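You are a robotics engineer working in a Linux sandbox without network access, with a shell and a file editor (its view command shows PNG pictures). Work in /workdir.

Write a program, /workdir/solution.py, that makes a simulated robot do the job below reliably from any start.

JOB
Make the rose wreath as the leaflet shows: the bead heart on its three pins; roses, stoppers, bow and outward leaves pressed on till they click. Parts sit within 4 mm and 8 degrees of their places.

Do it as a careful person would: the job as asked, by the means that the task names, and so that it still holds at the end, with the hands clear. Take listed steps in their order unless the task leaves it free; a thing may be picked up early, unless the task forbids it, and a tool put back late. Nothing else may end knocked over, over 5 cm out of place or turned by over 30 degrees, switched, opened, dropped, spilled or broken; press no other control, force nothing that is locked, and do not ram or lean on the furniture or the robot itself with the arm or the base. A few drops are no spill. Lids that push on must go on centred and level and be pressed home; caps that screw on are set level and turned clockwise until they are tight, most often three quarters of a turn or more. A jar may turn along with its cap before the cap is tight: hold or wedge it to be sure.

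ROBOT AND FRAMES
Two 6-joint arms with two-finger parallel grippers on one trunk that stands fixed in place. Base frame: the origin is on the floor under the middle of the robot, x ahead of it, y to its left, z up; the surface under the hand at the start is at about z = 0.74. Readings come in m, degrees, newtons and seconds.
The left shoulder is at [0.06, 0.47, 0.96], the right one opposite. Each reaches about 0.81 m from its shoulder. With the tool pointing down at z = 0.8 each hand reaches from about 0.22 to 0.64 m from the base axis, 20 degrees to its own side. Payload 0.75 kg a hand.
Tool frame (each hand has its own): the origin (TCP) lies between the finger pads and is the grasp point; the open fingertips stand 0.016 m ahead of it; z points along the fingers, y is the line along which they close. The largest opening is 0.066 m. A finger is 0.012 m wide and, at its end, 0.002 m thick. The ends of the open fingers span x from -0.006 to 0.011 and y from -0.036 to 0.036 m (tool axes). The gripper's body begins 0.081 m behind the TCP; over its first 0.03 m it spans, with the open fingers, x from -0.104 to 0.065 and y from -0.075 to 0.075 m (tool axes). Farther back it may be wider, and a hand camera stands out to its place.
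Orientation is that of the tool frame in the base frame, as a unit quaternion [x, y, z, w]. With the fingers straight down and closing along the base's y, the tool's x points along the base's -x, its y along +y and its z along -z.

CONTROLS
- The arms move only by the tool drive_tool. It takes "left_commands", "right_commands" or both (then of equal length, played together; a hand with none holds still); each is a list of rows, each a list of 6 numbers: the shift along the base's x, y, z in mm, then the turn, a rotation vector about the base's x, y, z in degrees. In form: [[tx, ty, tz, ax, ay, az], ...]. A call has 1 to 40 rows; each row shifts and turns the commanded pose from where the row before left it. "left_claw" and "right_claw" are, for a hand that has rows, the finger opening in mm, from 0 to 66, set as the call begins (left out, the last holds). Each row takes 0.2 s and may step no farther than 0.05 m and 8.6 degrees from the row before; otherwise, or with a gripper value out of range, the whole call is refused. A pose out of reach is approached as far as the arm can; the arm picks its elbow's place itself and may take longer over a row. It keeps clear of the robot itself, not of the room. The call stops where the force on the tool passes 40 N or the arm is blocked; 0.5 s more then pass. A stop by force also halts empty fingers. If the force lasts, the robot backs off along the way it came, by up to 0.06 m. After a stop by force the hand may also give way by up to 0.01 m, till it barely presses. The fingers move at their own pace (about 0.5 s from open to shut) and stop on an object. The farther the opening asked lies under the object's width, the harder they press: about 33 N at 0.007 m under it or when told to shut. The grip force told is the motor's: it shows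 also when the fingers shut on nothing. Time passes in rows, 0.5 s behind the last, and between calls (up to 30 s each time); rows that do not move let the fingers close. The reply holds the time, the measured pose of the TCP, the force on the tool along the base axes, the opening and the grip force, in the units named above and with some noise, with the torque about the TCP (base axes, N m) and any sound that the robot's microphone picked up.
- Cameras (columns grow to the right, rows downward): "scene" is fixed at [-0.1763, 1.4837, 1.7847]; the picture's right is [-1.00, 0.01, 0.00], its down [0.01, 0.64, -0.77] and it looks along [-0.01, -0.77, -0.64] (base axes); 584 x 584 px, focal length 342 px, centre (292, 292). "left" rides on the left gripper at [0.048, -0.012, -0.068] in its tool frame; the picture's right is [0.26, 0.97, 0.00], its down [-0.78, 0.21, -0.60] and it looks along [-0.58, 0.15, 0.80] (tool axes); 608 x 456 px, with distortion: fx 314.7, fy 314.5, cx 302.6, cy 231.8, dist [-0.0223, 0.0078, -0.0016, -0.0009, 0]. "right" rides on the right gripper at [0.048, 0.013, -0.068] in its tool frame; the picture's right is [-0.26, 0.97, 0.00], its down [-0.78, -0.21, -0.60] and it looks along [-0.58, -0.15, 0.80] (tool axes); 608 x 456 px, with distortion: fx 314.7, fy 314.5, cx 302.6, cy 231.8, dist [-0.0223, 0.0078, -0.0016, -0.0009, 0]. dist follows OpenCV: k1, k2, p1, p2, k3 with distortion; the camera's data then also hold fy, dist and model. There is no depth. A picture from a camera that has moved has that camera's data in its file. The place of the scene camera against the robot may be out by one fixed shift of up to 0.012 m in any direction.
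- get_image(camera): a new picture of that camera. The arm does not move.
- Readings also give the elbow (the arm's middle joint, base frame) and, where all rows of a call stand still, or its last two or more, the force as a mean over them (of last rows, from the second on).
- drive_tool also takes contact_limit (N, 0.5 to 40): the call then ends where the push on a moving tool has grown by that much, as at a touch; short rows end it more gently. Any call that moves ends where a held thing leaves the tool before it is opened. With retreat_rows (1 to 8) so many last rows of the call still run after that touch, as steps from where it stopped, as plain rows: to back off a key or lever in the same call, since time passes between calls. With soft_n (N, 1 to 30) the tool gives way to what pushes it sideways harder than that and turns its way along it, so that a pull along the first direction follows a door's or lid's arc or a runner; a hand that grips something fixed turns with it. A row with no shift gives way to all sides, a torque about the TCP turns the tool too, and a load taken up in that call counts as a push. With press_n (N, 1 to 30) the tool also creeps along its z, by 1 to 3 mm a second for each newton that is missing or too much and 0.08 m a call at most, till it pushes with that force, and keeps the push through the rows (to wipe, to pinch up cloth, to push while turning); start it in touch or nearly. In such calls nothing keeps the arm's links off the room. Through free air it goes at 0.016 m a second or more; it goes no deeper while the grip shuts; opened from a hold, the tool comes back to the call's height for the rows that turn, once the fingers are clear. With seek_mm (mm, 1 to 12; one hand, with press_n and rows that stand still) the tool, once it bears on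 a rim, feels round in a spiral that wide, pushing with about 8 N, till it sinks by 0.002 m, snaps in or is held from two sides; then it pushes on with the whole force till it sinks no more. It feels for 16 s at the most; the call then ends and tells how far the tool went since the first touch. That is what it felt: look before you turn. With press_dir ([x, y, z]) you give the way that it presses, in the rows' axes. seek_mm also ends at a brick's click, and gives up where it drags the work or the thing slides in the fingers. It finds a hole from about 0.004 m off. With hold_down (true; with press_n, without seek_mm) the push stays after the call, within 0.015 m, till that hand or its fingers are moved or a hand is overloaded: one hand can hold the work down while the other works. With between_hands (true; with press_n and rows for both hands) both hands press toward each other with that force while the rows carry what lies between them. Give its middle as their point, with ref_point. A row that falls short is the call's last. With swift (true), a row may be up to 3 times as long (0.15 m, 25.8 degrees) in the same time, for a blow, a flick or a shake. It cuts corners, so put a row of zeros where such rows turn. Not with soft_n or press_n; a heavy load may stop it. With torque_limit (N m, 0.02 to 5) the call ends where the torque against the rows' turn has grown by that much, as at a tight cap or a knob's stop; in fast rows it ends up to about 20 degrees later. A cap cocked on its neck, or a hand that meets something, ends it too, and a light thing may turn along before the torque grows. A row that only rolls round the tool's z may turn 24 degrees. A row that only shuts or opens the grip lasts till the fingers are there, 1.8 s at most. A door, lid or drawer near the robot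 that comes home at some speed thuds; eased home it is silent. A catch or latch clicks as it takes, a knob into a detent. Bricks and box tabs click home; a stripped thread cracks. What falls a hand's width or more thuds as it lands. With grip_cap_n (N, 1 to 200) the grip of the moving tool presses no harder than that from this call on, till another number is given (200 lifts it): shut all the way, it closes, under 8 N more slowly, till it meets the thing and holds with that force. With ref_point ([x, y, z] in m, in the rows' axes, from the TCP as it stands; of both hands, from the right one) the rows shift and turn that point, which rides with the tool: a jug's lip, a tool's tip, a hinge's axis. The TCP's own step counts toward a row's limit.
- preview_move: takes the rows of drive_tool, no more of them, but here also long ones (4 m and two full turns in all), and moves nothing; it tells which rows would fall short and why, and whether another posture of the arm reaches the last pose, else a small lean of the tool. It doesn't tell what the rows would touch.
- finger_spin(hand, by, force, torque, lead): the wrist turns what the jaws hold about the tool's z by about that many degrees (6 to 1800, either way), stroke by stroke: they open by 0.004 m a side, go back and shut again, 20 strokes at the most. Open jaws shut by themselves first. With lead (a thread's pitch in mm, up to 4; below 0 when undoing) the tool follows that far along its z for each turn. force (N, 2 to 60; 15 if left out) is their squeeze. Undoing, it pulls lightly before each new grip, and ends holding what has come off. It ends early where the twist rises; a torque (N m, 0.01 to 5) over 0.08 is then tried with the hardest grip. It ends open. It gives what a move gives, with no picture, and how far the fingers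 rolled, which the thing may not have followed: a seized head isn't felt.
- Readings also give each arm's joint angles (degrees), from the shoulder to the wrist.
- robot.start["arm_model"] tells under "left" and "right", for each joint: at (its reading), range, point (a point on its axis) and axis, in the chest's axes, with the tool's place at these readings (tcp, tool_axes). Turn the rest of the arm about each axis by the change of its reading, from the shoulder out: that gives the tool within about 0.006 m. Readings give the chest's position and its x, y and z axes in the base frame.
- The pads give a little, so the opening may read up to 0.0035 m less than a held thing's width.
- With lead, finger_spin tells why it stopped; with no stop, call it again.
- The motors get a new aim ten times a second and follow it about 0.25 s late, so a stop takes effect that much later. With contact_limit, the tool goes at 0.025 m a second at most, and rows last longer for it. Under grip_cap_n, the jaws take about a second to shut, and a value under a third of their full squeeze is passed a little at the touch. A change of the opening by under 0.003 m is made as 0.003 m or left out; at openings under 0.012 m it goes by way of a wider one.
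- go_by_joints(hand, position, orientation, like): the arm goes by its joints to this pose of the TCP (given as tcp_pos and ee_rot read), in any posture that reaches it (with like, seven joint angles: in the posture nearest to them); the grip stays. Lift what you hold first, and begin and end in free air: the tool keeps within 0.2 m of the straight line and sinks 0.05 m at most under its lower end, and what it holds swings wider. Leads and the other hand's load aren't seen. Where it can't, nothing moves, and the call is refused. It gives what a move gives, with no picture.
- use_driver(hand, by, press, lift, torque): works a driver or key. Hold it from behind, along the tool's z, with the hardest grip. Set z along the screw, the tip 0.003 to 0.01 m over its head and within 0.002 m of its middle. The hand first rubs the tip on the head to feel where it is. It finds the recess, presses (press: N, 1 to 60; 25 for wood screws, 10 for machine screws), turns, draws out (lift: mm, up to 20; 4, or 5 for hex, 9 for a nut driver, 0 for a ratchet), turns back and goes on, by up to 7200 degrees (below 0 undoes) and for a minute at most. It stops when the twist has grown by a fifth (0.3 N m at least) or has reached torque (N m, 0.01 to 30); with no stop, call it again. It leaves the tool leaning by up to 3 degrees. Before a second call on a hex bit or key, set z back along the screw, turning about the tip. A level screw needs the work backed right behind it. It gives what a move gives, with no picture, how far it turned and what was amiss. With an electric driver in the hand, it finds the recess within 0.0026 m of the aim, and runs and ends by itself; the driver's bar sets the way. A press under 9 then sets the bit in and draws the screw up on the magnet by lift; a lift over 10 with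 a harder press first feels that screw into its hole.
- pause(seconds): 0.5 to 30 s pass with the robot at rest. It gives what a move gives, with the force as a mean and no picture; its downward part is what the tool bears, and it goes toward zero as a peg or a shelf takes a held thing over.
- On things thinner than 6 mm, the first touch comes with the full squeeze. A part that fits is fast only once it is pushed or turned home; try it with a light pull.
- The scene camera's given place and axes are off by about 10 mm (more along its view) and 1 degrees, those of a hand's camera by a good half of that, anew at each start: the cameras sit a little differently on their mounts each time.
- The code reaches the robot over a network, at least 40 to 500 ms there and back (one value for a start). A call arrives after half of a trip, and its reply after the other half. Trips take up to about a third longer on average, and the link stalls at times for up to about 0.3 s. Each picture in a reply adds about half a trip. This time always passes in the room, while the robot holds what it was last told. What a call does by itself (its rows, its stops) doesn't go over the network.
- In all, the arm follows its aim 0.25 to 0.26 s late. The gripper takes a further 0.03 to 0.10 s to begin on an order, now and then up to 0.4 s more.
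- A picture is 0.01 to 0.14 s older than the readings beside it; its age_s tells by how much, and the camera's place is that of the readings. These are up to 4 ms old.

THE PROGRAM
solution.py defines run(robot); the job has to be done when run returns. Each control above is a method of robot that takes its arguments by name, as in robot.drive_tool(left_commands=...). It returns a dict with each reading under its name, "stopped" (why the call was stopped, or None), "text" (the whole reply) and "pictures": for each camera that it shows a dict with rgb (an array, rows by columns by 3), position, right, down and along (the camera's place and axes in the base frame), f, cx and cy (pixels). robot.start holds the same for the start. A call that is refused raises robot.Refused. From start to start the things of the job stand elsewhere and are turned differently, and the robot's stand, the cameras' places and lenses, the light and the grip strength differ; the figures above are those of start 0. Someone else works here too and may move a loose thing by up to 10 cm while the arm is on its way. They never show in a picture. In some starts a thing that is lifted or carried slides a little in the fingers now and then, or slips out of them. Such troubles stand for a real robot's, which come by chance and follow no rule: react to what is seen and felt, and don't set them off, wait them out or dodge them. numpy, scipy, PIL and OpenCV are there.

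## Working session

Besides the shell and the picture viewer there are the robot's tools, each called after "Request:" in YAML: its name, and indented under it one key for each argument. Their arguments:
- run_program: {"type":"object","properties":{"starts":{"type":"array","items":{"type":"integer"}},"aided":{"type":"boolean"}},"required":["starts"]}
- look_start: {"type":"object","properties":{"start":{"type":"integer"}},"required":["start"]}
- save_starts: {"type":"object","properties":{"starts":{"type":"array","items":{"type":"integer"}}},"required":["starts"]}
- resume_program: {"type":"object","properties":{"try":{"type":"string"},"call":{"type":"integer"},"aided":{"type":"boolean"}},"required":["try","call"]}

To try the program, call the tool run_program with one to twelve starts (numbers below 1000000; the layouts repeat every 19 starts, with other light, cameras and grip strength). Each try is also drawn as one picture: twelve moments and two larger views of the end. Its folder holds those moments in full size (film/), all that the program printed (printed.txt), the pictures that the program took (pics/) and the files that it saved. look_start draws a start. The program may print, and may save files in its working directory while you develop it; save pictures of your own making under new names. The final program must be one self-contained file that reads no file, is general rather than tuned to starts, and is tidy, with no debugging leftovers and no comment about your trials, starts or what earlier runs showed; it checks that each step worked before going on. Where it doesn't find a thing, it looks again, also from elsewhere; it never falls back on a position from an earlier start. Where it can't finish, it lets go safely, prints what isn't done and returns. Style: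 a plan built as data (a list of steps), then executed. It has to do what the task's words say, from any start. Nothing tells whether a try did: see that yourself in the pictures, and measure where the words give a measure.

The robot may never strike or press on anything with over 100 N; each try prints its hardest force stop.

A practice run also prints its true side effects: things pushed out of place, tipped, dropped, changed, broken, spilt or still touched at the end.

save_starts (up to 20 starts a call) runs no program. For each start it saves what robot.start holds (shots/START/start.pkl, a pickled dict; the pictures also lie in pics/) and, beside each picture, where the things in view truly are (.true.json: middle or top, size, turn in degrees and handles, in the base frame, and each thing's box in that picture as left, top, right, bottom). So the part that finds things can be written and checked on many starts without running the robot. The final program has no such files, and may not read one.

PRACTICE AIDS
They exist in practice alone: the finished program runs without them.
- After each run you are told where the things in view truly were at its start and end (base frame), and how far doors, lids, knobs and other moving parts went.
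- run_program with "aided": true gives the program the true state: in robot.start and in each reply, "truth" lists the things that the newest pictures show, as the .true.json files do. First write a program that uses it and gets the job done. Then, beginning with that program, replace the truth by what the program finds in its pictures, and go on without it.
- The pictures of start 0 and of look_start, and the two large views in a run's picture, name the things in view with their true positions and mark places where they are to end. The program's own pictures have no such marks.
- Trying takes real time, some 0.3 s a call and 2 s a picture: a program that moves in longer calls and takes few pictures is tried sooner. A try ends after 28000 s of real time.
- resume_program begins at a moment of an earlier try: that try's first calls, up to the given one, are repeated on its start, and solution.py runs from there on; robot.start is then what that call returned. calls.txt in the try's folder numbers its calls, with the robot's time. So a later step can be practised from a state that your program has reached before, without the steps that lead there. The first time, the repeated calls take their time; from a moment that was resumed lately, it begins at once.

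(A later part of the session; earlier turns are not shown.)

```bash
cd /workdir && sed -n 301,600p src/j_job.py; cat src/p_plan.py dev/rec.py dev/e8.py dev/build.py
```

```text
        say("EXAMINE", part.kind, point[:2] * 1e3, len(views), "tilt", np.degrees(np.arccos(pose[2, 2])), "score", score, "call", self.robot.n)  #dbg
        if score < 0.35:
            raise Trouble(f"what was taken for a {part.kind} is none")
        part.pose = level(*apply(pose, (0, 0, 0.8 * part.grasp.height))[:2], TABLE, 0)
        self.clutter = [post for post in self.clutter if norm(part.middle[:2] - post[:2]) > 0.045]
        return pose

    def righting(self, part, pose):
        """The best way to turn a part from this pose toward upright, or else to bring it where that can be done.

        Returns the arm, and its tool's poses for taking the part and for letting it go."""
        tilt, axis = np.arccos(pose[2, 2]), np.arctan2(pose[1, 0], pose[0, 0])
        point = np.maximum(apply(pose, (0, 0, part.grasp.height)), (-np.inf, -np.inf, TABLE + 0.0115))
        ways = inv(pose) @ [pinching(point, axis + rad(side), rad(lean)) for side in (90, -90) for lean in range(-54, 55, 6)]
        takes = pose @ turns(24 if tilt > rad(170) else 1)[:, None] @ ways
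        obstacles, options = self.obstacles(part), []
        spots = (self.free_spots(part.kind, obstacles, DECK_EDGE + 0.09)[::3, None] @ turns(12)).reshape(-1, 4, 4)
        for arm, (turn, extra) in itertools.product(self.arms if len(spots) else [], ((100, 0), (0, 14))):
            puts = spots[:, None] @ resting(part.kind, rot_x(max(tilt - rad(turn), 0))) @ ways
            take, put = (self.effort(arm, tools, part.grasp.opening, obstacles) for tools in (takes, puts))
            costs = take.min(0) + put.min(0) + extra
            way = costs.argmin()
            options.append((costs[way], arm, takes[take[:, way].argmin(), way], puts[put[:, way].argmin(), way]))
        cost, *best = min(options, key=lambda option: option[0], default=[np.inf])
        say("   righting", cost, [np.degrees(np.arccos(-m[2, 2])).round() for m in best[1:]], [(m[:2, 3] * 1e3).round().tolist() for m in best[1:]])  #dbg
        if not np.isfinite(cost):
            raise Trouble(f"the {part.kind} has tipped over where no hand can right it")
        return best

    def stand_up(self, part):
        """Make sure that a part stands upright, or turn it that way. From upside down that takes two turns."""
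        pose = self.examine(part)
        part.sure = pose[2, 2] > 0.99
        if not part.sure:
            arm, take, put = self.righting(part, pose)
            self.travel(arm, hover(take), claw=part.grasp.opening)
            self.take(arm, part, take)
            self.travel(arm, raised(put, 0.04), hang=0.05)
            arm.glide(raised(put, 0.012), 0.01)
            arm.glide(raised(put, 0.002), 0.005, rest=3)
            part.pose = level(*apply(arm.pose, PINCH)[:2], TABLE, 0)
            self.let_go(arm, part.grasp.opening)

    # -- pressing on

    def lookout(self, held, seat, height):
        """Where to hold a part above its seat, so that the camera sees the seat past the part and the fingers."""
        arm, view = held.arm, held.first_view
        covered = view.cover(held.pieces, view.tool @ held.grip) | view.fingers
        room = cv2.distanceTransform(np.pad(1 - covered, 1), cv2.DIST_L2, 3)

        def merit(pose):
            pixel = view.project([raised(seat, 0.01)[:3, 3]], pose @ inv(held.grip) @ arm.mount)
            return min(sample(room, pixel)[0], 50) - 30 * norm((pose - seat)[:2, 3]) / height - 1e4 * held.under_deck(pose)

        shifts = itertools.product(np.linspace(-0.6, 0.6, 9), np.linspace(-0.6, 0.6, 9), [1])
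        return max((arm.eased(shifted(seat, np.multiply(shift, height)) @ inv(held.grip)) @ held.grip for shift in shifts), key=merit)

    def press_on(self, held, step):
        arm, part, search = held.arm, held.part, Search()
        opening = part.grasp.width + SPARE_OPENING
        for _ in range(3):
            slot = inv(self.form) @ self.best_pose(held, self.form @ step.slot, opening)
            self.aim = arm, self.form @ slot @ inv(held.grip)
            views = [self.carry(held, self.lookout(held, self.form @ slot, step.peg + height)) for height in (0.1, 0.038)]
            if not self.locate_form(views, slot, part):
                raise Trouble("the form is no longer where it was")
            if self.thread(held, self.form @ slot, step.peg, search):
                self.press(held, self.form @ slot)
            arm.relax()
            if "snap" in arm.sounds:
                part.slot = slot
                if is_round(part.kind):
                    self.draw_home(held)
                self.let_go(arm, opening)
                if not is_round(part.kind):
                    self.check_direction(arm, part)
                return
        raise Trouble(f"the {part.kind} did not go on its peg")

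    def draw_home(self, held):
        """Pressing makes the form creep. Draw it toward its home by the part that has just clicked on."""
        arm, start = held.arm, held.pose
        back = (self.form_home @ held.part.slot - start)[:3, 3] * (1, 1, 0)
        if norm(back) > 0.004:
            goal = shifted(arm.pose, back * (min(norm(back), 0.012) + 0.004) / norm(back))
            if arm.margin(goal) > 0.15:
                arm.glide(goal, 0.004, rest=3)
                self.form = shifted(self.form, (held.pose - start)[:3, 3] * (1, 1, 0))
                say("   drawn", back * 1e3, (held.pose - start)[:3, 3] * 1e3)  #dbg

    def check_direction(self, arm, part):
        """See which way a part points on its peg. Once it has clicked it no longer turns, so a flaw is only noted."""
        arm.send([], claw=0.066)
        note("left", kind=part.kind, slot=part.slot)  #dbg
        view = arm.look()
        self.locate_form([view], part.slot)
        seat = self.place_of(part)
        result = fit([Sight(view, part.look.pieces, part.look.mix, self.cover(view, self.others(part)))], seat, ON_PEG)
        turn = np.degrees(abs(yaw_of(inv(result.pose) @ seat)))
        say("   points", turn, (result.pose - seat)[:3, 3] * 1e3, "q", result.quality, result.seen)  #dbg
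        if turn > 8 and result.quality > 0.45:
            self.flaws.append(f"a {part.kind} points {turn:.0f} degrees off")

    def thread(self, held, seat, peg, search):
        """Dab a part on the peg till its socket takes it. Peg is the height of the peg's top over the seat."""
        arm, mouth = held.arm, held.grip[:3, 3]
        tool = seat @ inv(held.grip)
        arm.sounds = ""
        arm.glide(raised(tool, peg + 0.016), 0.008)
        for dab in range(6):
            aim = shifted(tool, search.aim())
            arm.nudge(raised(aim, peg + 0.006), mouth, trust=0 if dab else 1)
            show("near", held, seat)  #dbg
            if norm((apply(arm.pose, mouth) - apply(aim, mouth))[:2]) > 0.003:
                arm.nudge(raised(aim, peg + 0.005), mouth)
                show("near", held, seat)  #dbg
            arm.nudge(raised(aim, peg - 0.008), mouth, rest=3, trust=0.5)
            show("in", held, seat)  #dbg
            if (held.pose - seat)[2, 3] > peg - 0.005:
                arm.send([arm.sent + arm.load(mouth, 2.5)], rest=3)
                show("more", held, seat)  #dbg
            held.feel()
            miss = (held.pose - seat)[:3, 3]
            if miss[2] < peg - 0.005:
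                return True
            search.missed(miss)
        return False

    def press(self, held, seat):
        """Push a threaded part down, harder and harder, till it clicks."""
        arm, mouth = held.arm, held.grip[:3, 3]
        drops = np.linspace(0, (held.pose - seat)[2, 3], 5)[1:]
        arm.follow([arm.steer(raised(arm.pose, -drop), mouth) for drop in drops], trust=0)
        show("down", held, seat)  #dbg
        base = arm.sent
        for force in range(4, 36, 4):
            if "snap" in arm.sounds or arm.send(np.linspace(arm.sent, base + arm.load(mouth, force), 3)[1:], rest=3):
                break
            show(f"press {force}", held, seat)  #dbg

    # -- the bead heart

    def watch(self, held, helper):
        """Measure both the heart and the form in a picture of the other hand. Returns how far off the eyelets are."""
        held.arm.settle()
        note("watch", grip=held.grip, tool=held.arm.pose, form=self.form)  #dbg
        view = helper.look()
        view.hide(cv2.dilate(view.cover(hand_shape(held.arm.side, held.arm.read("grip_width")), held.arm.pose), disc(9)))
        sights, pivot = [Sight(view, BEADS, (0, 0.5, 0.5))], held.pose @ inv(held.first_grip) @ frame(pos=PINCH)
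        spread = np.array([0.003, 0.003, 0.003, 0.04, 0.04, 0.03])
        result = fit(sights, held.pose, spread, pivot=pivot)
        if result.quality < 0.5:
            result = max((fit(sights, pivot @ twist((0, 0, 0, *rad(turn))) @ inv(pivot) @ held.pose, spread, pivot=pivot)
                          for turn in itertools.product((0, 8, -8), (0, 10, -10), (0, 4, -4))), key=lambda result: result.quality)
        grip = inv(held.arm.pose) @ result.pose
        say("   watch", (grip - held.first_grip)[:3, 3] * 1e3, np.degrees(turn_between(held.first_grip, grip)), "q", result.quality, result.seen)  #dbg
        if result.quality < 0.35:
            raise Trouble("the bead heart is not where the hand should hold it")
        held.grip = grip
        if held.tilt > rad(7):
            raise Trouble("the bead heart tips in the fingers")
        view.hide(held.cover(view))
        if not self.locate_form([view], np.eye(4), held.part):
            raise Trouble("the form is no longer where it was")
        say("     seen", self.eyelet_misses(held) * 1e3)  #dbg
        return self.eyelet_misses(held)

    def eyelet_misses(self, held):
        return apply(held.pose, EYELETS) - apply(raised(self.form, RIM), EYELETS)

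    def lay_heart(self, held, step):
        arm, part = held.arm, held.part
        helper, = set(self.arms) - {arm}

        def lower(height, trust):
            goal = raised(self.form @ step.slot, height) @ inv(held.grip)
            arm.nudge(goal, apply(held.grip, EYELETS.mean(0)), rest=3, trust=trust)
            say("     lower", height * 1e3, self.eyelet_misses(held) * 1e3, arm.reply.get(arm.side + "_mean force"))  #dbg
            held.feel()

        arm.glide(raised(arm.pose, 0.06), 0.012, rest=3)
        note("lifted", grip=held.grip)  #dbg
        if held.check(arm.look()) < 0.45 or held.tilt > rad(4):
            raise Trouble("the bead heart tips in the fingers")
        self.travel(arm, raised(self.form @ step.slot, 0.07) @ inv(held.grip), hang=held.hang + 0.03, rest=3)
        held.feel()
        self.aim, self.busy = (arm, self.form @ step.slot @ inv(held.grip)), set()
        self.view_from(helper, apply(self.form, (0.01, 0.03 * np.sign(arm.shoulder[1]), 0.03)), lean=8, distance=0.29, shoot=False)
        self.busy.add(arm)
        self.watch(held, helper)
        for _ in range(8):
            arm.glide(raised(self.form @ step.slot, 0.045) @ inv(held.grip), 0.008)
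            lower(step.peg + 0.012, 1)
            self.watch(held, helper)
            for _ in range(4):
                lower(step.peg + 0.006, 0.6)
                if norm(self.eyelet_misses(held)[:, :2], axis=1).max() < 0.002:
                    break
            lower(step.peg - 0.009, 0.5)
            misses = self.watch(held, helper)
            if norm(misses[:, :2], axis=1).max() < 0.004 and misses[:, 2].max() < step.peg - 0.003:
                lower(0.002, 0)
                part.pose, part.slot = held.pose, step.slot
                self.let_go(arm, part.grasp.width + SPARE_OPENING)
                held.grip = inv(arm.pose) @ part.pose
                misses = self.watch(held, helper)
                if norm(misses[:, :2], axis=1).max() > 0.004 or misses[:, 2].max() > 0.006:
                    part.pose, part.slot = held.pose, None
                return
            arm.relax()
        raise Trouble("the bead heart did not go on its pins")

    # -- a whole step

    def attempt(self, step):
        """Make one move toward a step."""
        loose = [part for part in self.parts if part.kind == step.kind and part.slot is None]
        if loose and not any(part.sure for part in loose):
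            self.part = loose[0]
            self.stand_up(self.part)
            return
        move = self.choose(step, [part for part in loose if part.sure])
        say(step.kind, step.slot[:2, 3] * 1e3, move.arm.side, "from", move.part.pose[:2, 3] * 1e3, "cost", move.cost, "lean", np.degrees(np.arccos(-move.tool[2, 2])), "via", None if move.spot is None else move.spot[:2, 3] * 1e3, "call", self.robot.n)  #dbg
        self.part = move.part
        held = self.pick(move.arm, move.part, move.tool)
        if held is None:
            return
        if move.spot is not None:
            self.set_down(held, move.spot)
        elif step.kind == "bead heart":
            self.lay_heart(held, step)
        else:
            self.press_on(held, step)

    def free_hands(self):
        """Put back what is held, open the fingers and lift them."""
        held = self.held
        if held and held.there:
            arm, tool = held.arm, held.first_view.tool
            with contextlib.suppress(Trouble):
                self.travel(arm, raised(tool, 0.03), hang=held.hang + 0.03)
                arm.glide(raised(tool, 0.002), 0.008, rest=3)
        for arm in self.busy | ({held.arm} if held else set()):
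            self.let_go(arm, arm.read("grip_width") + 0.008)

    def do(self, step):
        """Bring one part to its place, whatever goes wrong on the way. Returns whether that worked."""
        for _ in range(14):
            self.part = self.aim = None
            try:
                if self.stale:
                    self.survey()
                    self.stale = False
                self.attempt(step)
            except (Trouble, ValueError, cv2.error) as trouble:
                print(f"{step.kind}: {trouble}")
                if not isinstance(trouble, Trouble): import traceback; say(traceback.format_exc())  #dbg
                say("TROUBLE", str(trouble), "call", self.robot.n, [(a.reply["stopped"], a.sounds, a.read("grip_width"), a.pose[:3, 3].round(3).tolist()) for a in self.busy])  #dbg
                if self.aim and (not self.held or self.held.there):
                    self.bad_aims.append(self.aim)
                self.doubts += filter(None, [self.part])
                self.free_hands()
                self.stale = True
            if any(norm((part.slot - step.slot)[:3, 3]) < 0.001 for part in self.placed):
                return True
        return False


def show(tag, held, seat):  #dbg
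    arm = held.arm; say("    ", tag, (held.pose - seat)[:3, 3] * 1e3, "rot", np.degrees(turn_between(seat, held.pose)).round(1), "F", np.round(arm.reply.get(arm.side + "_mean force") or 0, 1), arm.sounds)  #dbg
# ---------------------------------------------------------------- the plan

def steps(kind, places, seat, top, yaws=None):
    return [Step(kind, level(x, y, seat, rad(yaw)), top - seat) for (x, y), yaw in zip(places, yaws or [0] * len(places))]


PLAN = (steps("red rose", RED_PEGS, PAD, ROSE_PEG_TOP)
        + steps("cream rose", CREAM_PEGS, PAD, ROSE_PEG_TOP)
        + steps("pink rose", PINK_PEGS[::-1], PAD, ROSE_PEG_TOP)
        + steps("bead heart", [(0, 0)], RIM, PIN_TOP)
        + steps("stopper", PINS, RIM + 0.0035, PIN_TOP)
        + steps("leaf sprig", LEAF_PEGS, RIM, RIM_PEG_TOP, [23, -23, 101.6, -101.6])
        + steps("bow", [BOW_PEG], RIM, RIM_PEG_TOP))


def run(robot):
    worker, left = Worker(robot), list(PLAN)
    WORKERS.append(worker)  #dbg
    try:
        worker.calibrate()
        while left and worker.do(left[0]):
            left.pop(0)
    except Trouble as trouble:
        print(trouble)
    for arm in list(worker.busy):
        with contextlib.suppress(Trouble):
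            worker.park(arm)
    undone = [f"{count} x {kind}" for kind, count in Counter(step.kind for step in left).items()] + worker.flaws
    print("Not done: " + ", ".join(undone) if undone else "The wreath is finished.")
WORKERS = []  #dbg
import pickle, time, os
np.set_printoptions(precision=4, suppress=True, linewidth=200)
class Recorder:
    def __init__(s, robot):
        s._r = robot; s.start = robot.start; s.Refused = robot.Refused; s.log = [('start', {}, robot.start)]; s.n = 0; s.truth = None
    def __getattr__(s, name):
        f = getattr(s._r, name)
        def g(**kw):
            r = f(**kw); s.n += 1
            r2 = dict(r); r2.pop('text', None); r2['n'] = s.n
            if r.get('pictures'):
                r2['pictures'] = {c: dict(p, rgb=None) for c, p in r['pictures'].items()}
                s.truth = r.get('truth')
            else: r2.pop('truth', None)
            s.log.append((name, kw, r2)); return r
        return g
    def note(s, tag, **kw): s.log.append(('note', dict(kw, tag=tag), {}))
    def save(s): pickle.dump(s.log, open('log.pkl', 'wb'))
def this_start(): return int(os.getcwd().split('start')[-1].split('_')[0])
real_run = run
def run(robot):
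    import sys, traceback
    robot = Recorder(robot); NOTES.append(robot.note); out = sys.stdout; sys.stdout = open('out.txt', 'w', buffering=1); t0 = time.time()
    try: go(robot)
    except BaseException:
        traceback.print_exc(file=sys.stdout); print(traceback.format_exc()[-200:], file=out)
    finally:
        print('END cpu', time.process_time(), 'wall', time.time() - t0, 'calls', robot.n)
        sys.stdout.close(); sys.stdout = out; robot.save()
def force(S):
    pass
def go(robot):
    S=this_start()
    if S in FORCED: FORCED[S]()
    do0=Worker.do
    def do(w,step):
        ok=do0(w,step)
        if not ok: say('FAILED',step.kind)
        robot.save(); return ok
    Worker.do=do
    real_run(robot); w=WORKERS[-1]
    for arm in w.arms:
        for turn,lean in((0,0),(0,25)):
            note('final',form=w.form,slots=[(p.kind,p.slot) for p in w.parts]);w.view_from(arm,apply(w.form,(0.01,0,0.03)),turn,lean,0.3)
    for a in list(w.busy): w.park(a)
def tip_tests(w,tests):
    for kind,tilt,drop in tests:
      try:
        grasp=GRASPS[kind];look=LOOKS[kind];best=None
        ways=np.array([pinching((0,0,grasp.height+0.002),rad(h),rad(l)) for h in([0] if is_round(kind) else (0,180) if kind=='leaf sprig' else (90,270,0,180)) for l in range(-60,61,6)])
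        obstacles=w.obstacles();spots=w.free_spots('bow',obstacles)[::8][:14]
        for part in [p for p in w.parts if p.kind==kind and not getattr(p,'used',0)]:
            ob=w.obstacles(part)
            for arm in w.arms:
                tools=part.pose@turns(24 if is_round(kind) else 1)[:,None]@ways;pick=effort(arm,tools,grasp.opening,ob)
                for k in np.flatnonzero(np.isfinite(pick.min(0))):
                    for sg in(1,-1):
                        R=frame(Rotation.from_rotvec(ways[k][:3,1]*rad(tilt)*sg).as_matrix());low=apply(R,np.vstack(look.pieces))[:,2].min()
                        poses=np.array([frame(pos=s[:3,3]) for s in spots])[:,None]@turns(12)@raised(R,-low+drop)
                        c=effort(arm,poses@ways[k],grasp.opening,obstacles);tot=c.min()+pick[:,k].min()
                        if best is None or tot<best[0]: best=(tot,arm,part,tools[pick[:,k].argmin(),k],poses.reshape(-1,4,4)[c.argmin()])
        say('TEST',kind,tilt,drop,best and best[0])
        if best is None or not np.isfinite(best[0]): continue
        _,arm,part,tool,pose=best;way=inv(part.pose)@tool
        held=w.pick(arm,part,tool)
        if held is None: continue
        goal=pose@way
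        w.travel(arm,raised(goal,0.05),hang=0.05);arm.glide(raised(goal,0.012),0.01);arm.glide(raised(goal,0.003),0.005,rest=3)
        say('  at',(arm.pose-goal)[:3,3]*1e3,np.degrees(turn_between(goal,arm.pose)),'q',np.degrees(arm.joints),'lean',np.degrees(np.arccos(-tool[2,2])),np.degrees(np.arccos(-goal[2,2])))
        w.let_go(arm,0.066);part.pose=level(*apply(pose,(0,0,0.02))[:2],TABLE,0);part.used=1
        T=[t for t in w.robot.truth or [] if norm(np.array(t['centre'][:2])-part.pose[:2,3])<0.06];say('  truth',[(t['name'],t['centre'],t['size'],t['yaw']) for t in T],arm.sounds[-8:])
        w.robot.save()
      except Trouble as t:
        say('TROUBLE',str(t));w.free_hands()
def tipping(tests):
    def f():
        c0=Worker.calibrate
        def calibrate(w):
            c0(w);w.survey();tip_tests(w,tests)
        Worker.calibrate=calibrate
    return f
FORCED={22:tipping([('red rose',75,0),('cream rose',110,0.03),('stopper',90,0)]),23:tipping([('pink rose',110,0.03),('cream rose',60,0),('stopper',110,0.005),('red rose',110,0.03)]),24:tipping([('pink rose',55,0),('cream rose',108,0.03),('stopper',50,0)])}
import sys,glob
parts=sorted(glob.glob('/workdir/src/[a-y]_*.py'))
src=''.join(open(p).read() for p in parts)
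open('/workdir/dev/core.py','w').write(src)
extra=''.join(open(p).read() for p in sys.argv[1:])
open('/workdir/solution.py','w').write(src+extra)
```

```bash
cd /workdir && cat src/c_view.py src/d_calib.py src/e_shapes.py
```

```text
# ---------------------------------------------------------------- pictures

# One finger in the tool's frame, y counted from its inner face.
FINGER = np.array([(x, y, z) for z, xs, ys in [(16.8, (-3, 8), (0, 2.8)), (-50, (-25, 22), (5, 27)), (-60, (-25, 22), (5, 27))]
                   for x in xs for y in ys]) / 1000


def camera_pose(picture):
    axes = np.transpose([picture["right"], picture["down"], picture["along"]])
    return frame(Rotation.from_matrix(axes).as_matrix(), picture["position"])


def tints(rgb):
    """How much warmer than grey a colour is, and how much greener, whatever its brightness."""
    r, g, b = np.moveaxis(np.log(rgb + 6.0), -1, 0)
    return r - b, g - (r + b) / 2


def mat_colour(rgb):
    """The colour of the work mat: the bluest of the well-lit surfaces."""
    colours = blur(rgb.astype(np.float32), 2)[::4, ::4].reshape(-1, 3)
    warm, green = tints(colours)
    own = colours.mean(1) > 0.45 * np.percentile(colours.mean(1), 95)
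    own &= warm < np.percentile(warm[own], 3) + 0.16
    own &= green < np.percentile(green[own], 10) + 0.05
    return np.median(colours[own], 0)


class View:
    """A picture of a hand camera, with the arm's joints as it was taken. The mat is grey (120) in it."""

    def __init__(self, arm, picture):
        self.arm, self.raw = arm, picture["rgb"]
        self.joints = arm.inverse(shifted(camera_pose(picture), -arm.camera_shift) @ inv(arm.told_mount))
        self.opening = arm.read("grip_width")
        self.focal = np.array([picture["f"], picture["fy"]])
        self.centre = np.array([picture["cx"], picture["cy"]]) - 0.5
        self.dist = np.array(picture["dist"][:4])
        self.refresh()
        fingers = [(FINGER + (0, self.opening / 2, 0)) * (1, side, 1) for side in (1, -1)]
        self.fingers = cv2.dilate(self.cover(fingers, self.tool), disc(9))
        self.hidden = self.fingers

    def hide(self, mask):
        self.hidden = self.hidden | mask

    def refresh(self):
        self.tool = self.arm.pose_at(self.joints)
        self.camera = self.tool @ self.arm.mount

    @property
    def rgb(self):
        return self.raw * (120 / self.arm.mat_colour).astype(np.float32)

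    def project(self, points, camera=None):
        camera = self.camera if camera is None else camera
        p = (np.asarray(points) - camera[:3, 3]) @ camera[:3, :3]
        x, y = (np.clip(p[..., i] / np.maximum(p[..., 2], 1e-3), -9, 9) for i in (0, 1))
        k1, k2, p1, p2 = self.dist
        r2 = np.minimum(x * x + y * y, 4)
        k = 1 + k1 * r2 + k2 * r2 * r2
        bent = [x * k + 2 * p1 * x * y + p2 * (r2 + 2 * x * x), y * k + p1 * (r2 + 2 * y * y) + 2 * p2 * x * y]
        return np.stack(bent, -1) * self.focal + self.centre

    def rays(self, pixels):
        flat = (np.reshape(pixels, (-1, 1, 2)) - self.centre) / self.focal
        flat = cv2.undistortPoints(flat, np.eye(3), self.dist).reshape(-1, 2)
        return np.c_[flat, np.ones(len(flat))] @ self.camera[:3, :3].T

    def on_plane(self, pixels, z):
        d = self.rays(pixels)
        return self.camera[:3, 3] + d * ((z - self.camera[2, 3]) / np.minimum(d[:, 2], -1e-3))[:, None]

    def inside(self, pixels, border=3):
        size = np.array(self.raw.shape[1::-1])
        return ((pixels > border) & (pixels < size - 1 - border)).all(-1)

    def cover(self, pieces, pose):
        """Mask of the pixels that these convex pieces cover."""
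        mask = np.zeros(self.raw.shape[:2], np.uint8)
        for piece in pieces:
            corners = hull(self.project(apply(pose, piece)))
            cv2.fillConvexPoly(mask, np.round(corners * 16).astype(np.int32), 1, shift=4)
        return mask

    def tinted(self, warm, green):
        """Mask of the pixels whose tints lie in these ranges."""
        smooth = blur(self.rgb, 0.9)
        w, g = tints(smooth)
        return ((warm[0] < w) & (w < warm[1]) & (green[0] < g) & (g < green[1]) & (smooth.max(2) > 38)).astype(np.float32)


def sample(image, pixels):
    pixels = np.asarray(pixels, np.float32)
    if not pixels.size:
        return np.zeros(pixels.shape[:-1] + image.shape[2:], image.dtype)
    grid = pixels.reshape(len(pixels), -1, 2)
    values = cv2.remap(image, grid[..., 0], grid[..., 1], cv2.INTER_LINEAR, borderMode=cv2.BORDER_REPLICATE)
    return values.reshape(pixels.shape[:-1] + image.shape[2:])


def disc(size):
    return cv2.getStructuringElement(cv2.MORPH_ELLIPSE, (size, size))


def blur(image, sigma):
    return cv2.GaussianBlur(image, (0, 0), sigma)


def hull(pixels):
    return cv2.convexHull(np.asarray(pixels, np.float32))[:, 0]




# ---------------------------------------------------------------- the form and the calibration on it

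def mirrored(*pairs):
    return [(x / 1000, s * y / 1000) for x, y in pairs for s in ((1, -1) if y else (1,))]


# The form's own frame: on the bench, x from the heart's tip toward its notch.
RED_PEGS = mirrored((30, 27))
CREAM_PEGS = mirrored((82, 36), (-61, 0))
PINK_PEGS = mirrored((78, 91), (27, 80), (-19, 28))
LEAF_PEGS = mirrored((140.7, 97.9), (39.3, 150.1))
BOW_PEG = (-0.126, 0.0)
PINS = mirrored((123, 0), (-46, 85))
PAD, RIM = 0.024, 0.023
ROSE_PEG_TOP, RIM_PEG_TOP, PIN_TOP = 0.044, 0.038, 0.041
GREEN_PEGS = ([(*p, PAD, ROSE_PEG_TOP) for p in RED_PEGS + CREAM_PEGS + PINK_PEGS]
              + [(*p, RIM, RIM_PEG_TOP) for p in LEAF_PEGS + [BOW_PEG]])
PEG_MIDDLES = np.array([(x, y, (foot + top) / 2 - 0.0006) for x, y, foot, top in GREEN_PEGS])
PEG_SHAPES = np.array([np.vstack([circle(0.0025, foot, 12), circle(0.0025, top - 0.0035, 12), circle(0.001, top, 12)])
                       + (x, y, 0) for x, y, foot, top in GREEN_PEGS])
ERROR_SPREAD = np.r_[[0.006] * 3, [0.008] * 3, 0.02, 0.008, 0.008, 0.05, 0.05, 0.05, [0.004] * 3, 0.003, 0.003, 0.001]


def green_spots(view):
    """Small dark green spots on a lighter ground, as rows of column, row and area."""
    smooth = blur(view.rgb, 0.8)
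    red = smooth[..., 0]
    ground = cv2.morphologyEx(red, cv2.MORPH_CLOSE, disc(23))
    count, labels, boxes, middles = cv2.connectedComponentsWithStats(((red < 0.62 * ground) & (ground > 45)).astype(np.uint8))
    spots = []
    for i in range(1, count):
        x, y, w, h, area = boxes[i]
        if not 12 < area < 1200 or max(w, h) > 75 or not view.inside(np.array([[x, y], [x + w, y + h]]), 1).all():
            continue
        own = labels[y:y + h, x:x + w] == i
        r, g, b = smooth[y:y + h, x:x + w][own].mean(0)
        if g > 0.85 * r and b < 0.9 * g and area > 0.8 * cv2.contourArea(hull(np.argwhere(own))):
            spots.append((*middles[i], area))
    return np.reshape(spots, (-1, 3))


def guess_form(view):
    """The form's pose by the pattern of its pegs, and how many of them agree."""
    spots = green_spots(view)
    found = view.on_plane(spots[:, :2], TABLE + PEG_MIDDLES[0, 2]) @ [1, 1j, 0] if len(spots) else []
    pegs = PEG_MIDDLES @ [1, 1j, 0]
    best, pose = 0, None
    first, second = np.array(list(itertools.permutations(range(11), 2))).T
    for a, b in itertools.combinations(found, 2):
        if not 0.04 < abs(b - a) < 0.13:
            continue
        turns = (b - a) / (pegs[second] - pegs[first])
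        for turn, i in zip(turns, first):
            if abs(abs(turn) - 1) < 0.12:
                placed = a + (pegs - pegs[i]) * turn
                score = np.exp(-(abs(placed[:, None] - found).min(1) / 0.007) ** 2).sum()
                if score > best:
                    origin = a - pegs[i] * turn
                    best, pose = score, level(origin.real, origin.imag, TABLE, np.angle(turn))
    return pose, best


def match_pegs(view, form, slack):
    """Note in the view which pegs it shows and where their middles are. Slack is in pixels. Returns their number."""
    blobs = green_spots(view)
    if len(blobs) < 3:
        return 0
    points, spots = apply(form, PEG_MIDDLES), blobs[:, :2]
    pixels = view.project(points)
    shifts = (spots[:, None] - pixels).reshape(-1, 2)
    shifts = np.vstack([shifts[norm(shifts, axis=1) < slack], [0, 0]])
    gaps = norm(pixels[None, :, None] + shifts[:, None, None] - spots, axis=3).min(2)
    pixels = pixels + shifts[np.exp(-(gaps / min(9, slack)) ** 2).sum(1).argmax()]
    camera = view.camera
    for limit in (12, 7, 3):
        gaps = norm(pixels[:, None] - spots, axis=2)
        seen = np.flatnonzero(gaps.min(1) < min(limit, slack))
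        own = gaps.argmin(1)[seen]
        if len(seen) < 3:
            return 0
        fit = least_squares(lambda v: np.r_[(view.project(points[seen], view.camera @ twist(v)) - spots[own]).ravel(),
                                            v / np.repeat([0.01, 0.05], 3)], np.zeros(6), loss="soft_l1")
        camera = view.camera @ twist(fit.x)
        pixels = view.project(points, camera)
    whole, middles = [], []
    for peg, spot in zip(seen, blobs[own]):
        m = cv2.moments(hull(view.project(apply(form, PEG_SHAPES[peg]), camera)))
        if 0.7 < spot[2] / m["m00"] < 1.45:
            whole.append(peg)
            middles.append(spot[:2] + pixels[peg] - np.array([m["m10"], m["m01"]]) / m["m00"])
    view.pegs, view.peg_pixels = np.array(whole, int), np.reshape(middles, (-1, 2))
    return len(whole)


def peg_gaps(view, form):
    """How far the pegs of a view are, in pixels, from where this pose of the form puts them."""
    return view.project(apply(form, PEG_MIDDLES[view.pegs])) - view.peg_pixels


def adjust(arms, views, form):
    """Fit both arms' errors and the form's pose to the pegs seen in the views. Returns that pose."""
    def unpack(x):
        for i, arm in enumerate(arms):
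            arm.set_errors(x[3 + 18 * i:21 + 18 * i] * ERROR_SPREAD)
        for view in views:
            view.refresh()
        return form @ level(x[0] * 0.02, x[1] * 0.02, 0, x[2] * 0.1)

    def misfit(x):
        pose = unpack(x)
        gaps = [peg_gaps(view, pose) / np.where(view.pegs < 11, 0.7, 1.5)[:, None] for view in views]
        return np.r_[np.concatenate(gaps).ravel(), x[:3] * 0.1, x[3:]]

    start = np.concatenate([np.zeros(3)] + [arm.errors / ERROR_SPREAD for arm in arms])
    return unpack(least_squares(misfit, start, loss="soft_l1", f_scale=1.5, ftol=1e-4).x)


# ---------------------------------------------------------------- shapes
# A shape is a list of convex pieces, each given by its corners. A part's frame lies at the mouth of its socket.

def corners(text):
    """Lists of points from millimetres: points are parted by commas, lists by semicolons."""
    return [np.array([point.split() for point in piece.split(",")], float) / 1000 for piece in text.split(";")]


def lathe(*rings):
    return np.vstack([circle(radius / 1000, z / 1000, 16) for radius, z in rings])


def both_sides(*pieces):
    return [piece * (1, side, 1) for piece in pieces for side in (1, -1)]


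def squashed(pieces, across, ratio):
    """The shape as the fingers flatten it along a direction."""
    return [piece + np.outer(piece @ across, across) * (ratio - 1) for piece in pieces]


PETALS = corners("""
    19.3 18.7 22.1, 12 24.1 22.7, 6.6 28.8 21.9, 2.9 29.7 22.9, -1.4 28.1 25.2, -6.6 22.6 26.3;
    17 -20.1 26.6, 23.1 -16.2 23.7, 25.7 -14 24.2, 27.6 -11.3 26.2, 27.8 -7.2 27.3, 25 -1.4 26.9;
    -2.7 -20.8 29, 5.1 -20.8 35.2, 10.1 -23.7 28, 14 -23 28, 19.2 -18.6 25.9, 18.9 -14 27.7;
    -23.1 -1.3 27, -21.4 -7.5 29.4, -19.2 -12.2 29.3, -21.3 -15.4 20.6, -18.9 -18.5 22.2, -11.8 -20.5 22.4;
    -6.2 24.7 29.9, -12.1 25.7 26.3, -16.5 23.9 24.9, -16.8 16.5 32.4, -20.9 13.5 26.9, -24.2 7.1 28.6;
    -20.1 14.9 27.1, -23.2 9.9 27.5, -24.6 5.2 30.6, -24.6 0.3 22.5, -22.3 -5.6 27.1, -20.9 -11.6 27.1;
    21.3 -10.4 33, 22.1 -9.3 33.1, 26.8 -0.8 29.7, 27.1 2.4 28.9, 25.5 5.2 29.3, 21.7 10.7 27.5;
    20.2 6 29.6, 22.1 9.6 27.8, 18.3 20.2 22.2, 17.2 17.9 27.4, 10.1 20.1 33.9, 6.6 21.7 30.6;
    -18.9 -14.8 27, -14.8 -21.5 29.7, -12.4 -23.5 31.3, -8.6 -24 32.1, -3.4 -22.7 33, 2 -20.3 32.7;
    -11.4 17.6 35.9, -17.1 18.8 30.2, -23.2 10.1 26.9, -25 3.2 30.6, -19 -1.1 33.4, -17.1 -7.1 31.6;
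    -1.6 -17.7 35.8, 3.9 -22.3 31.6, 10.9 -22.9 31, 15.3 -16.8 35.9, 17.9 -12.2 35.6, 16.8 -5.9 36.2;
    12 17.6 37.3, 6.6 20.4 32.6, -0.6 21.6 32.7, -9.6 25.5 28.4, -12.5 19.9 32.6, -12.4 13.1 34.8""")
BLOOM = [lathe((16.2, 11.8), (21, 22)), lathe((10, 30), (15.6, 38), (8.3, 41))]
ROSE = [np.vstack([petal, petal.mean(0) * (0.3, 0.3, 0) + (0, 0, 0.014)]) for petal in PETALS] + BLOOM
CALYX, MOUTH = [lathe((10.5, 0), (14.5, 9))], [lathe((2, 0), (2, 0.5))]
STOPPER = [lathe((6.6, 0), (9, 4), (9, 16), (6.6, 20))]
SPRIG = [lathe((8, 0), (8, 16.4), (5.1, 19))] + corners("""
    4.8 2.6 4.5, 8.3 13.6 6.4, 13.7 20.8 9.5, 22.1 25 8, 31 25.3 6, 41.6 22.8 5.6, 47.6 19.2 3, 45.1 13.6 5.6,
    37.9 6.2 8.9, 29.6 1.1 11.5, 21.5 -2.5 6.3, 13.3 -2.8 6;
    4.4 -2.8 4.4, 13.4 3.1 5.9, 21.7 3.9 6, 32.4 3.9 9, 40.2 -3.1 5.8, 45.8 -12.1 5.3, 47.6 -19.3 2.9, 41.3 -21.7 5.8,
    29.3 -21.4 9.5, 21.2 -19.4 8.1, 14.5 -16.1 6.6, 9 -11.1 4.2""")
BOW = [lathe((8.8, 0), (8.8, 17.9), (5.9, 20.7))] + both_sides(*corners("""
    3.6 6 9.9, -3.5 5.8 7.9, 8.1 41.9 10.6, -12.3 40.7 5.3, 10.9 40.1 15.5, -15.8 41.3 14.2, 7.2 22.6 13.3,
    -9.5 24.2 15.4;
    -5 1 4, -3.1 5.7 3.7, -39.9 30.2 3.5, -35.3 18.8 5.8;
    -5.1 -1.4 5.3, -3 4 4, -36.8 19.4 4.7, -46.3 11.1 2.5"""))
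BEAD_LINE, = corners("""
    -103.6 0, -94.9 11.7, -84 22.2, -73.2 32.6, -62.4 42.9, -51.5 53.4, -40.6 63.8, -29.7 74.2, -18.8 84.7, -8 95,
    2.9 105.5, 14.2 115.5, 26.8 123.5, 40.9 128.5, 55.6 130.7, 70.6 129.6, 84.9 125.2, 98.1 118.1, 109.4 108.1,
    118.4 96.2, 124.8 82.7, 127.9 68, 127.9 53.1, 125 38.2, 118.7 24.5, 109.8 12.5, 102.4 0""")
BEAD_MIDDLES = np.array([(x, y, 0.009) for x, y in np.vstack([BEAD_LINE, BEAD_LINE[-2:0:-1] * (1, -1)])])
BEAD = lathe(*[(7.2 * np.cos(a), 7.2 * np.sin(a)) for a in rad([-72, -36, 0, 36, 72])])
BEADS = [BEAD + middle for middle in BEAD_MIDDLES]
FORM_LINE, = corners("""
    -141 0, -136.1 7.2, -88.9 51.9, -43.5 96, 5.5 142.9, 15 151.4, 34.1 162.2, 59.8 168.4, 89.7 166.1, 117.9 154,
    138.9 134.8, 152.1 112.9, 159.1 85.8, 157.3 56.8, 150.4 40.1, 138.3 11, 133.7 0""")
FORM = both_sides(np.array([(x, y, z) for z in (0.0062, 0.0206) for x, y in FORM_LINE]))

# How a thing looks: its shape, the ranges of its tints, the mix of red, green and blue in which it stands out,
# the height of its widest level, in how many turns it is looked for, and the tilts at which it can come to rest.
Look = namedtuple("Look", "pieces warm green mix plane turns tilts", defaults=[(0,)])
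LOOKS = {
    "red rose": Look(ROSE, (1.0, 9), (-9, -0.55), (1, -1, 0), 0.028, 1, (0, 62, 180)),
    "cream rose": Look(ROSE, (0.3, 0.95), (-0.03, 0.19), (1, 0, -1), 0.028, 1, (0, 62, 180)),
    "pink rose": Look(ROSE, (0.26, 1.05), (-0.3, -0.035), (1, -0.3, -0.7), 0.028, 1, (0, 62, 180)),
    "stopper": Look(STOPPER, (0.9, 9), (-9, -0.5), (1, -1, 0), 0.011, 1, (0, 90, 180)),
    "leaf sprig": Look(SPRIG, (0.38, 9), (0.2, 9), (-0.4, 1, -0.6), 0.008, 24),
    "bow": Look(BOW, (0.45, 0.9), (-0.52, -0.27), (1, -1, 0), 0.007, 36),
    "bead heart": Look(BEADS, (0.2, 0.6), (-0.06, 0.09), (1, 0, -0.6), 0.009, 120),
    "form": Look(FORM, (0.28, 9), (-9, 9), (1, 0, -1), 0.018, 72),
}
```

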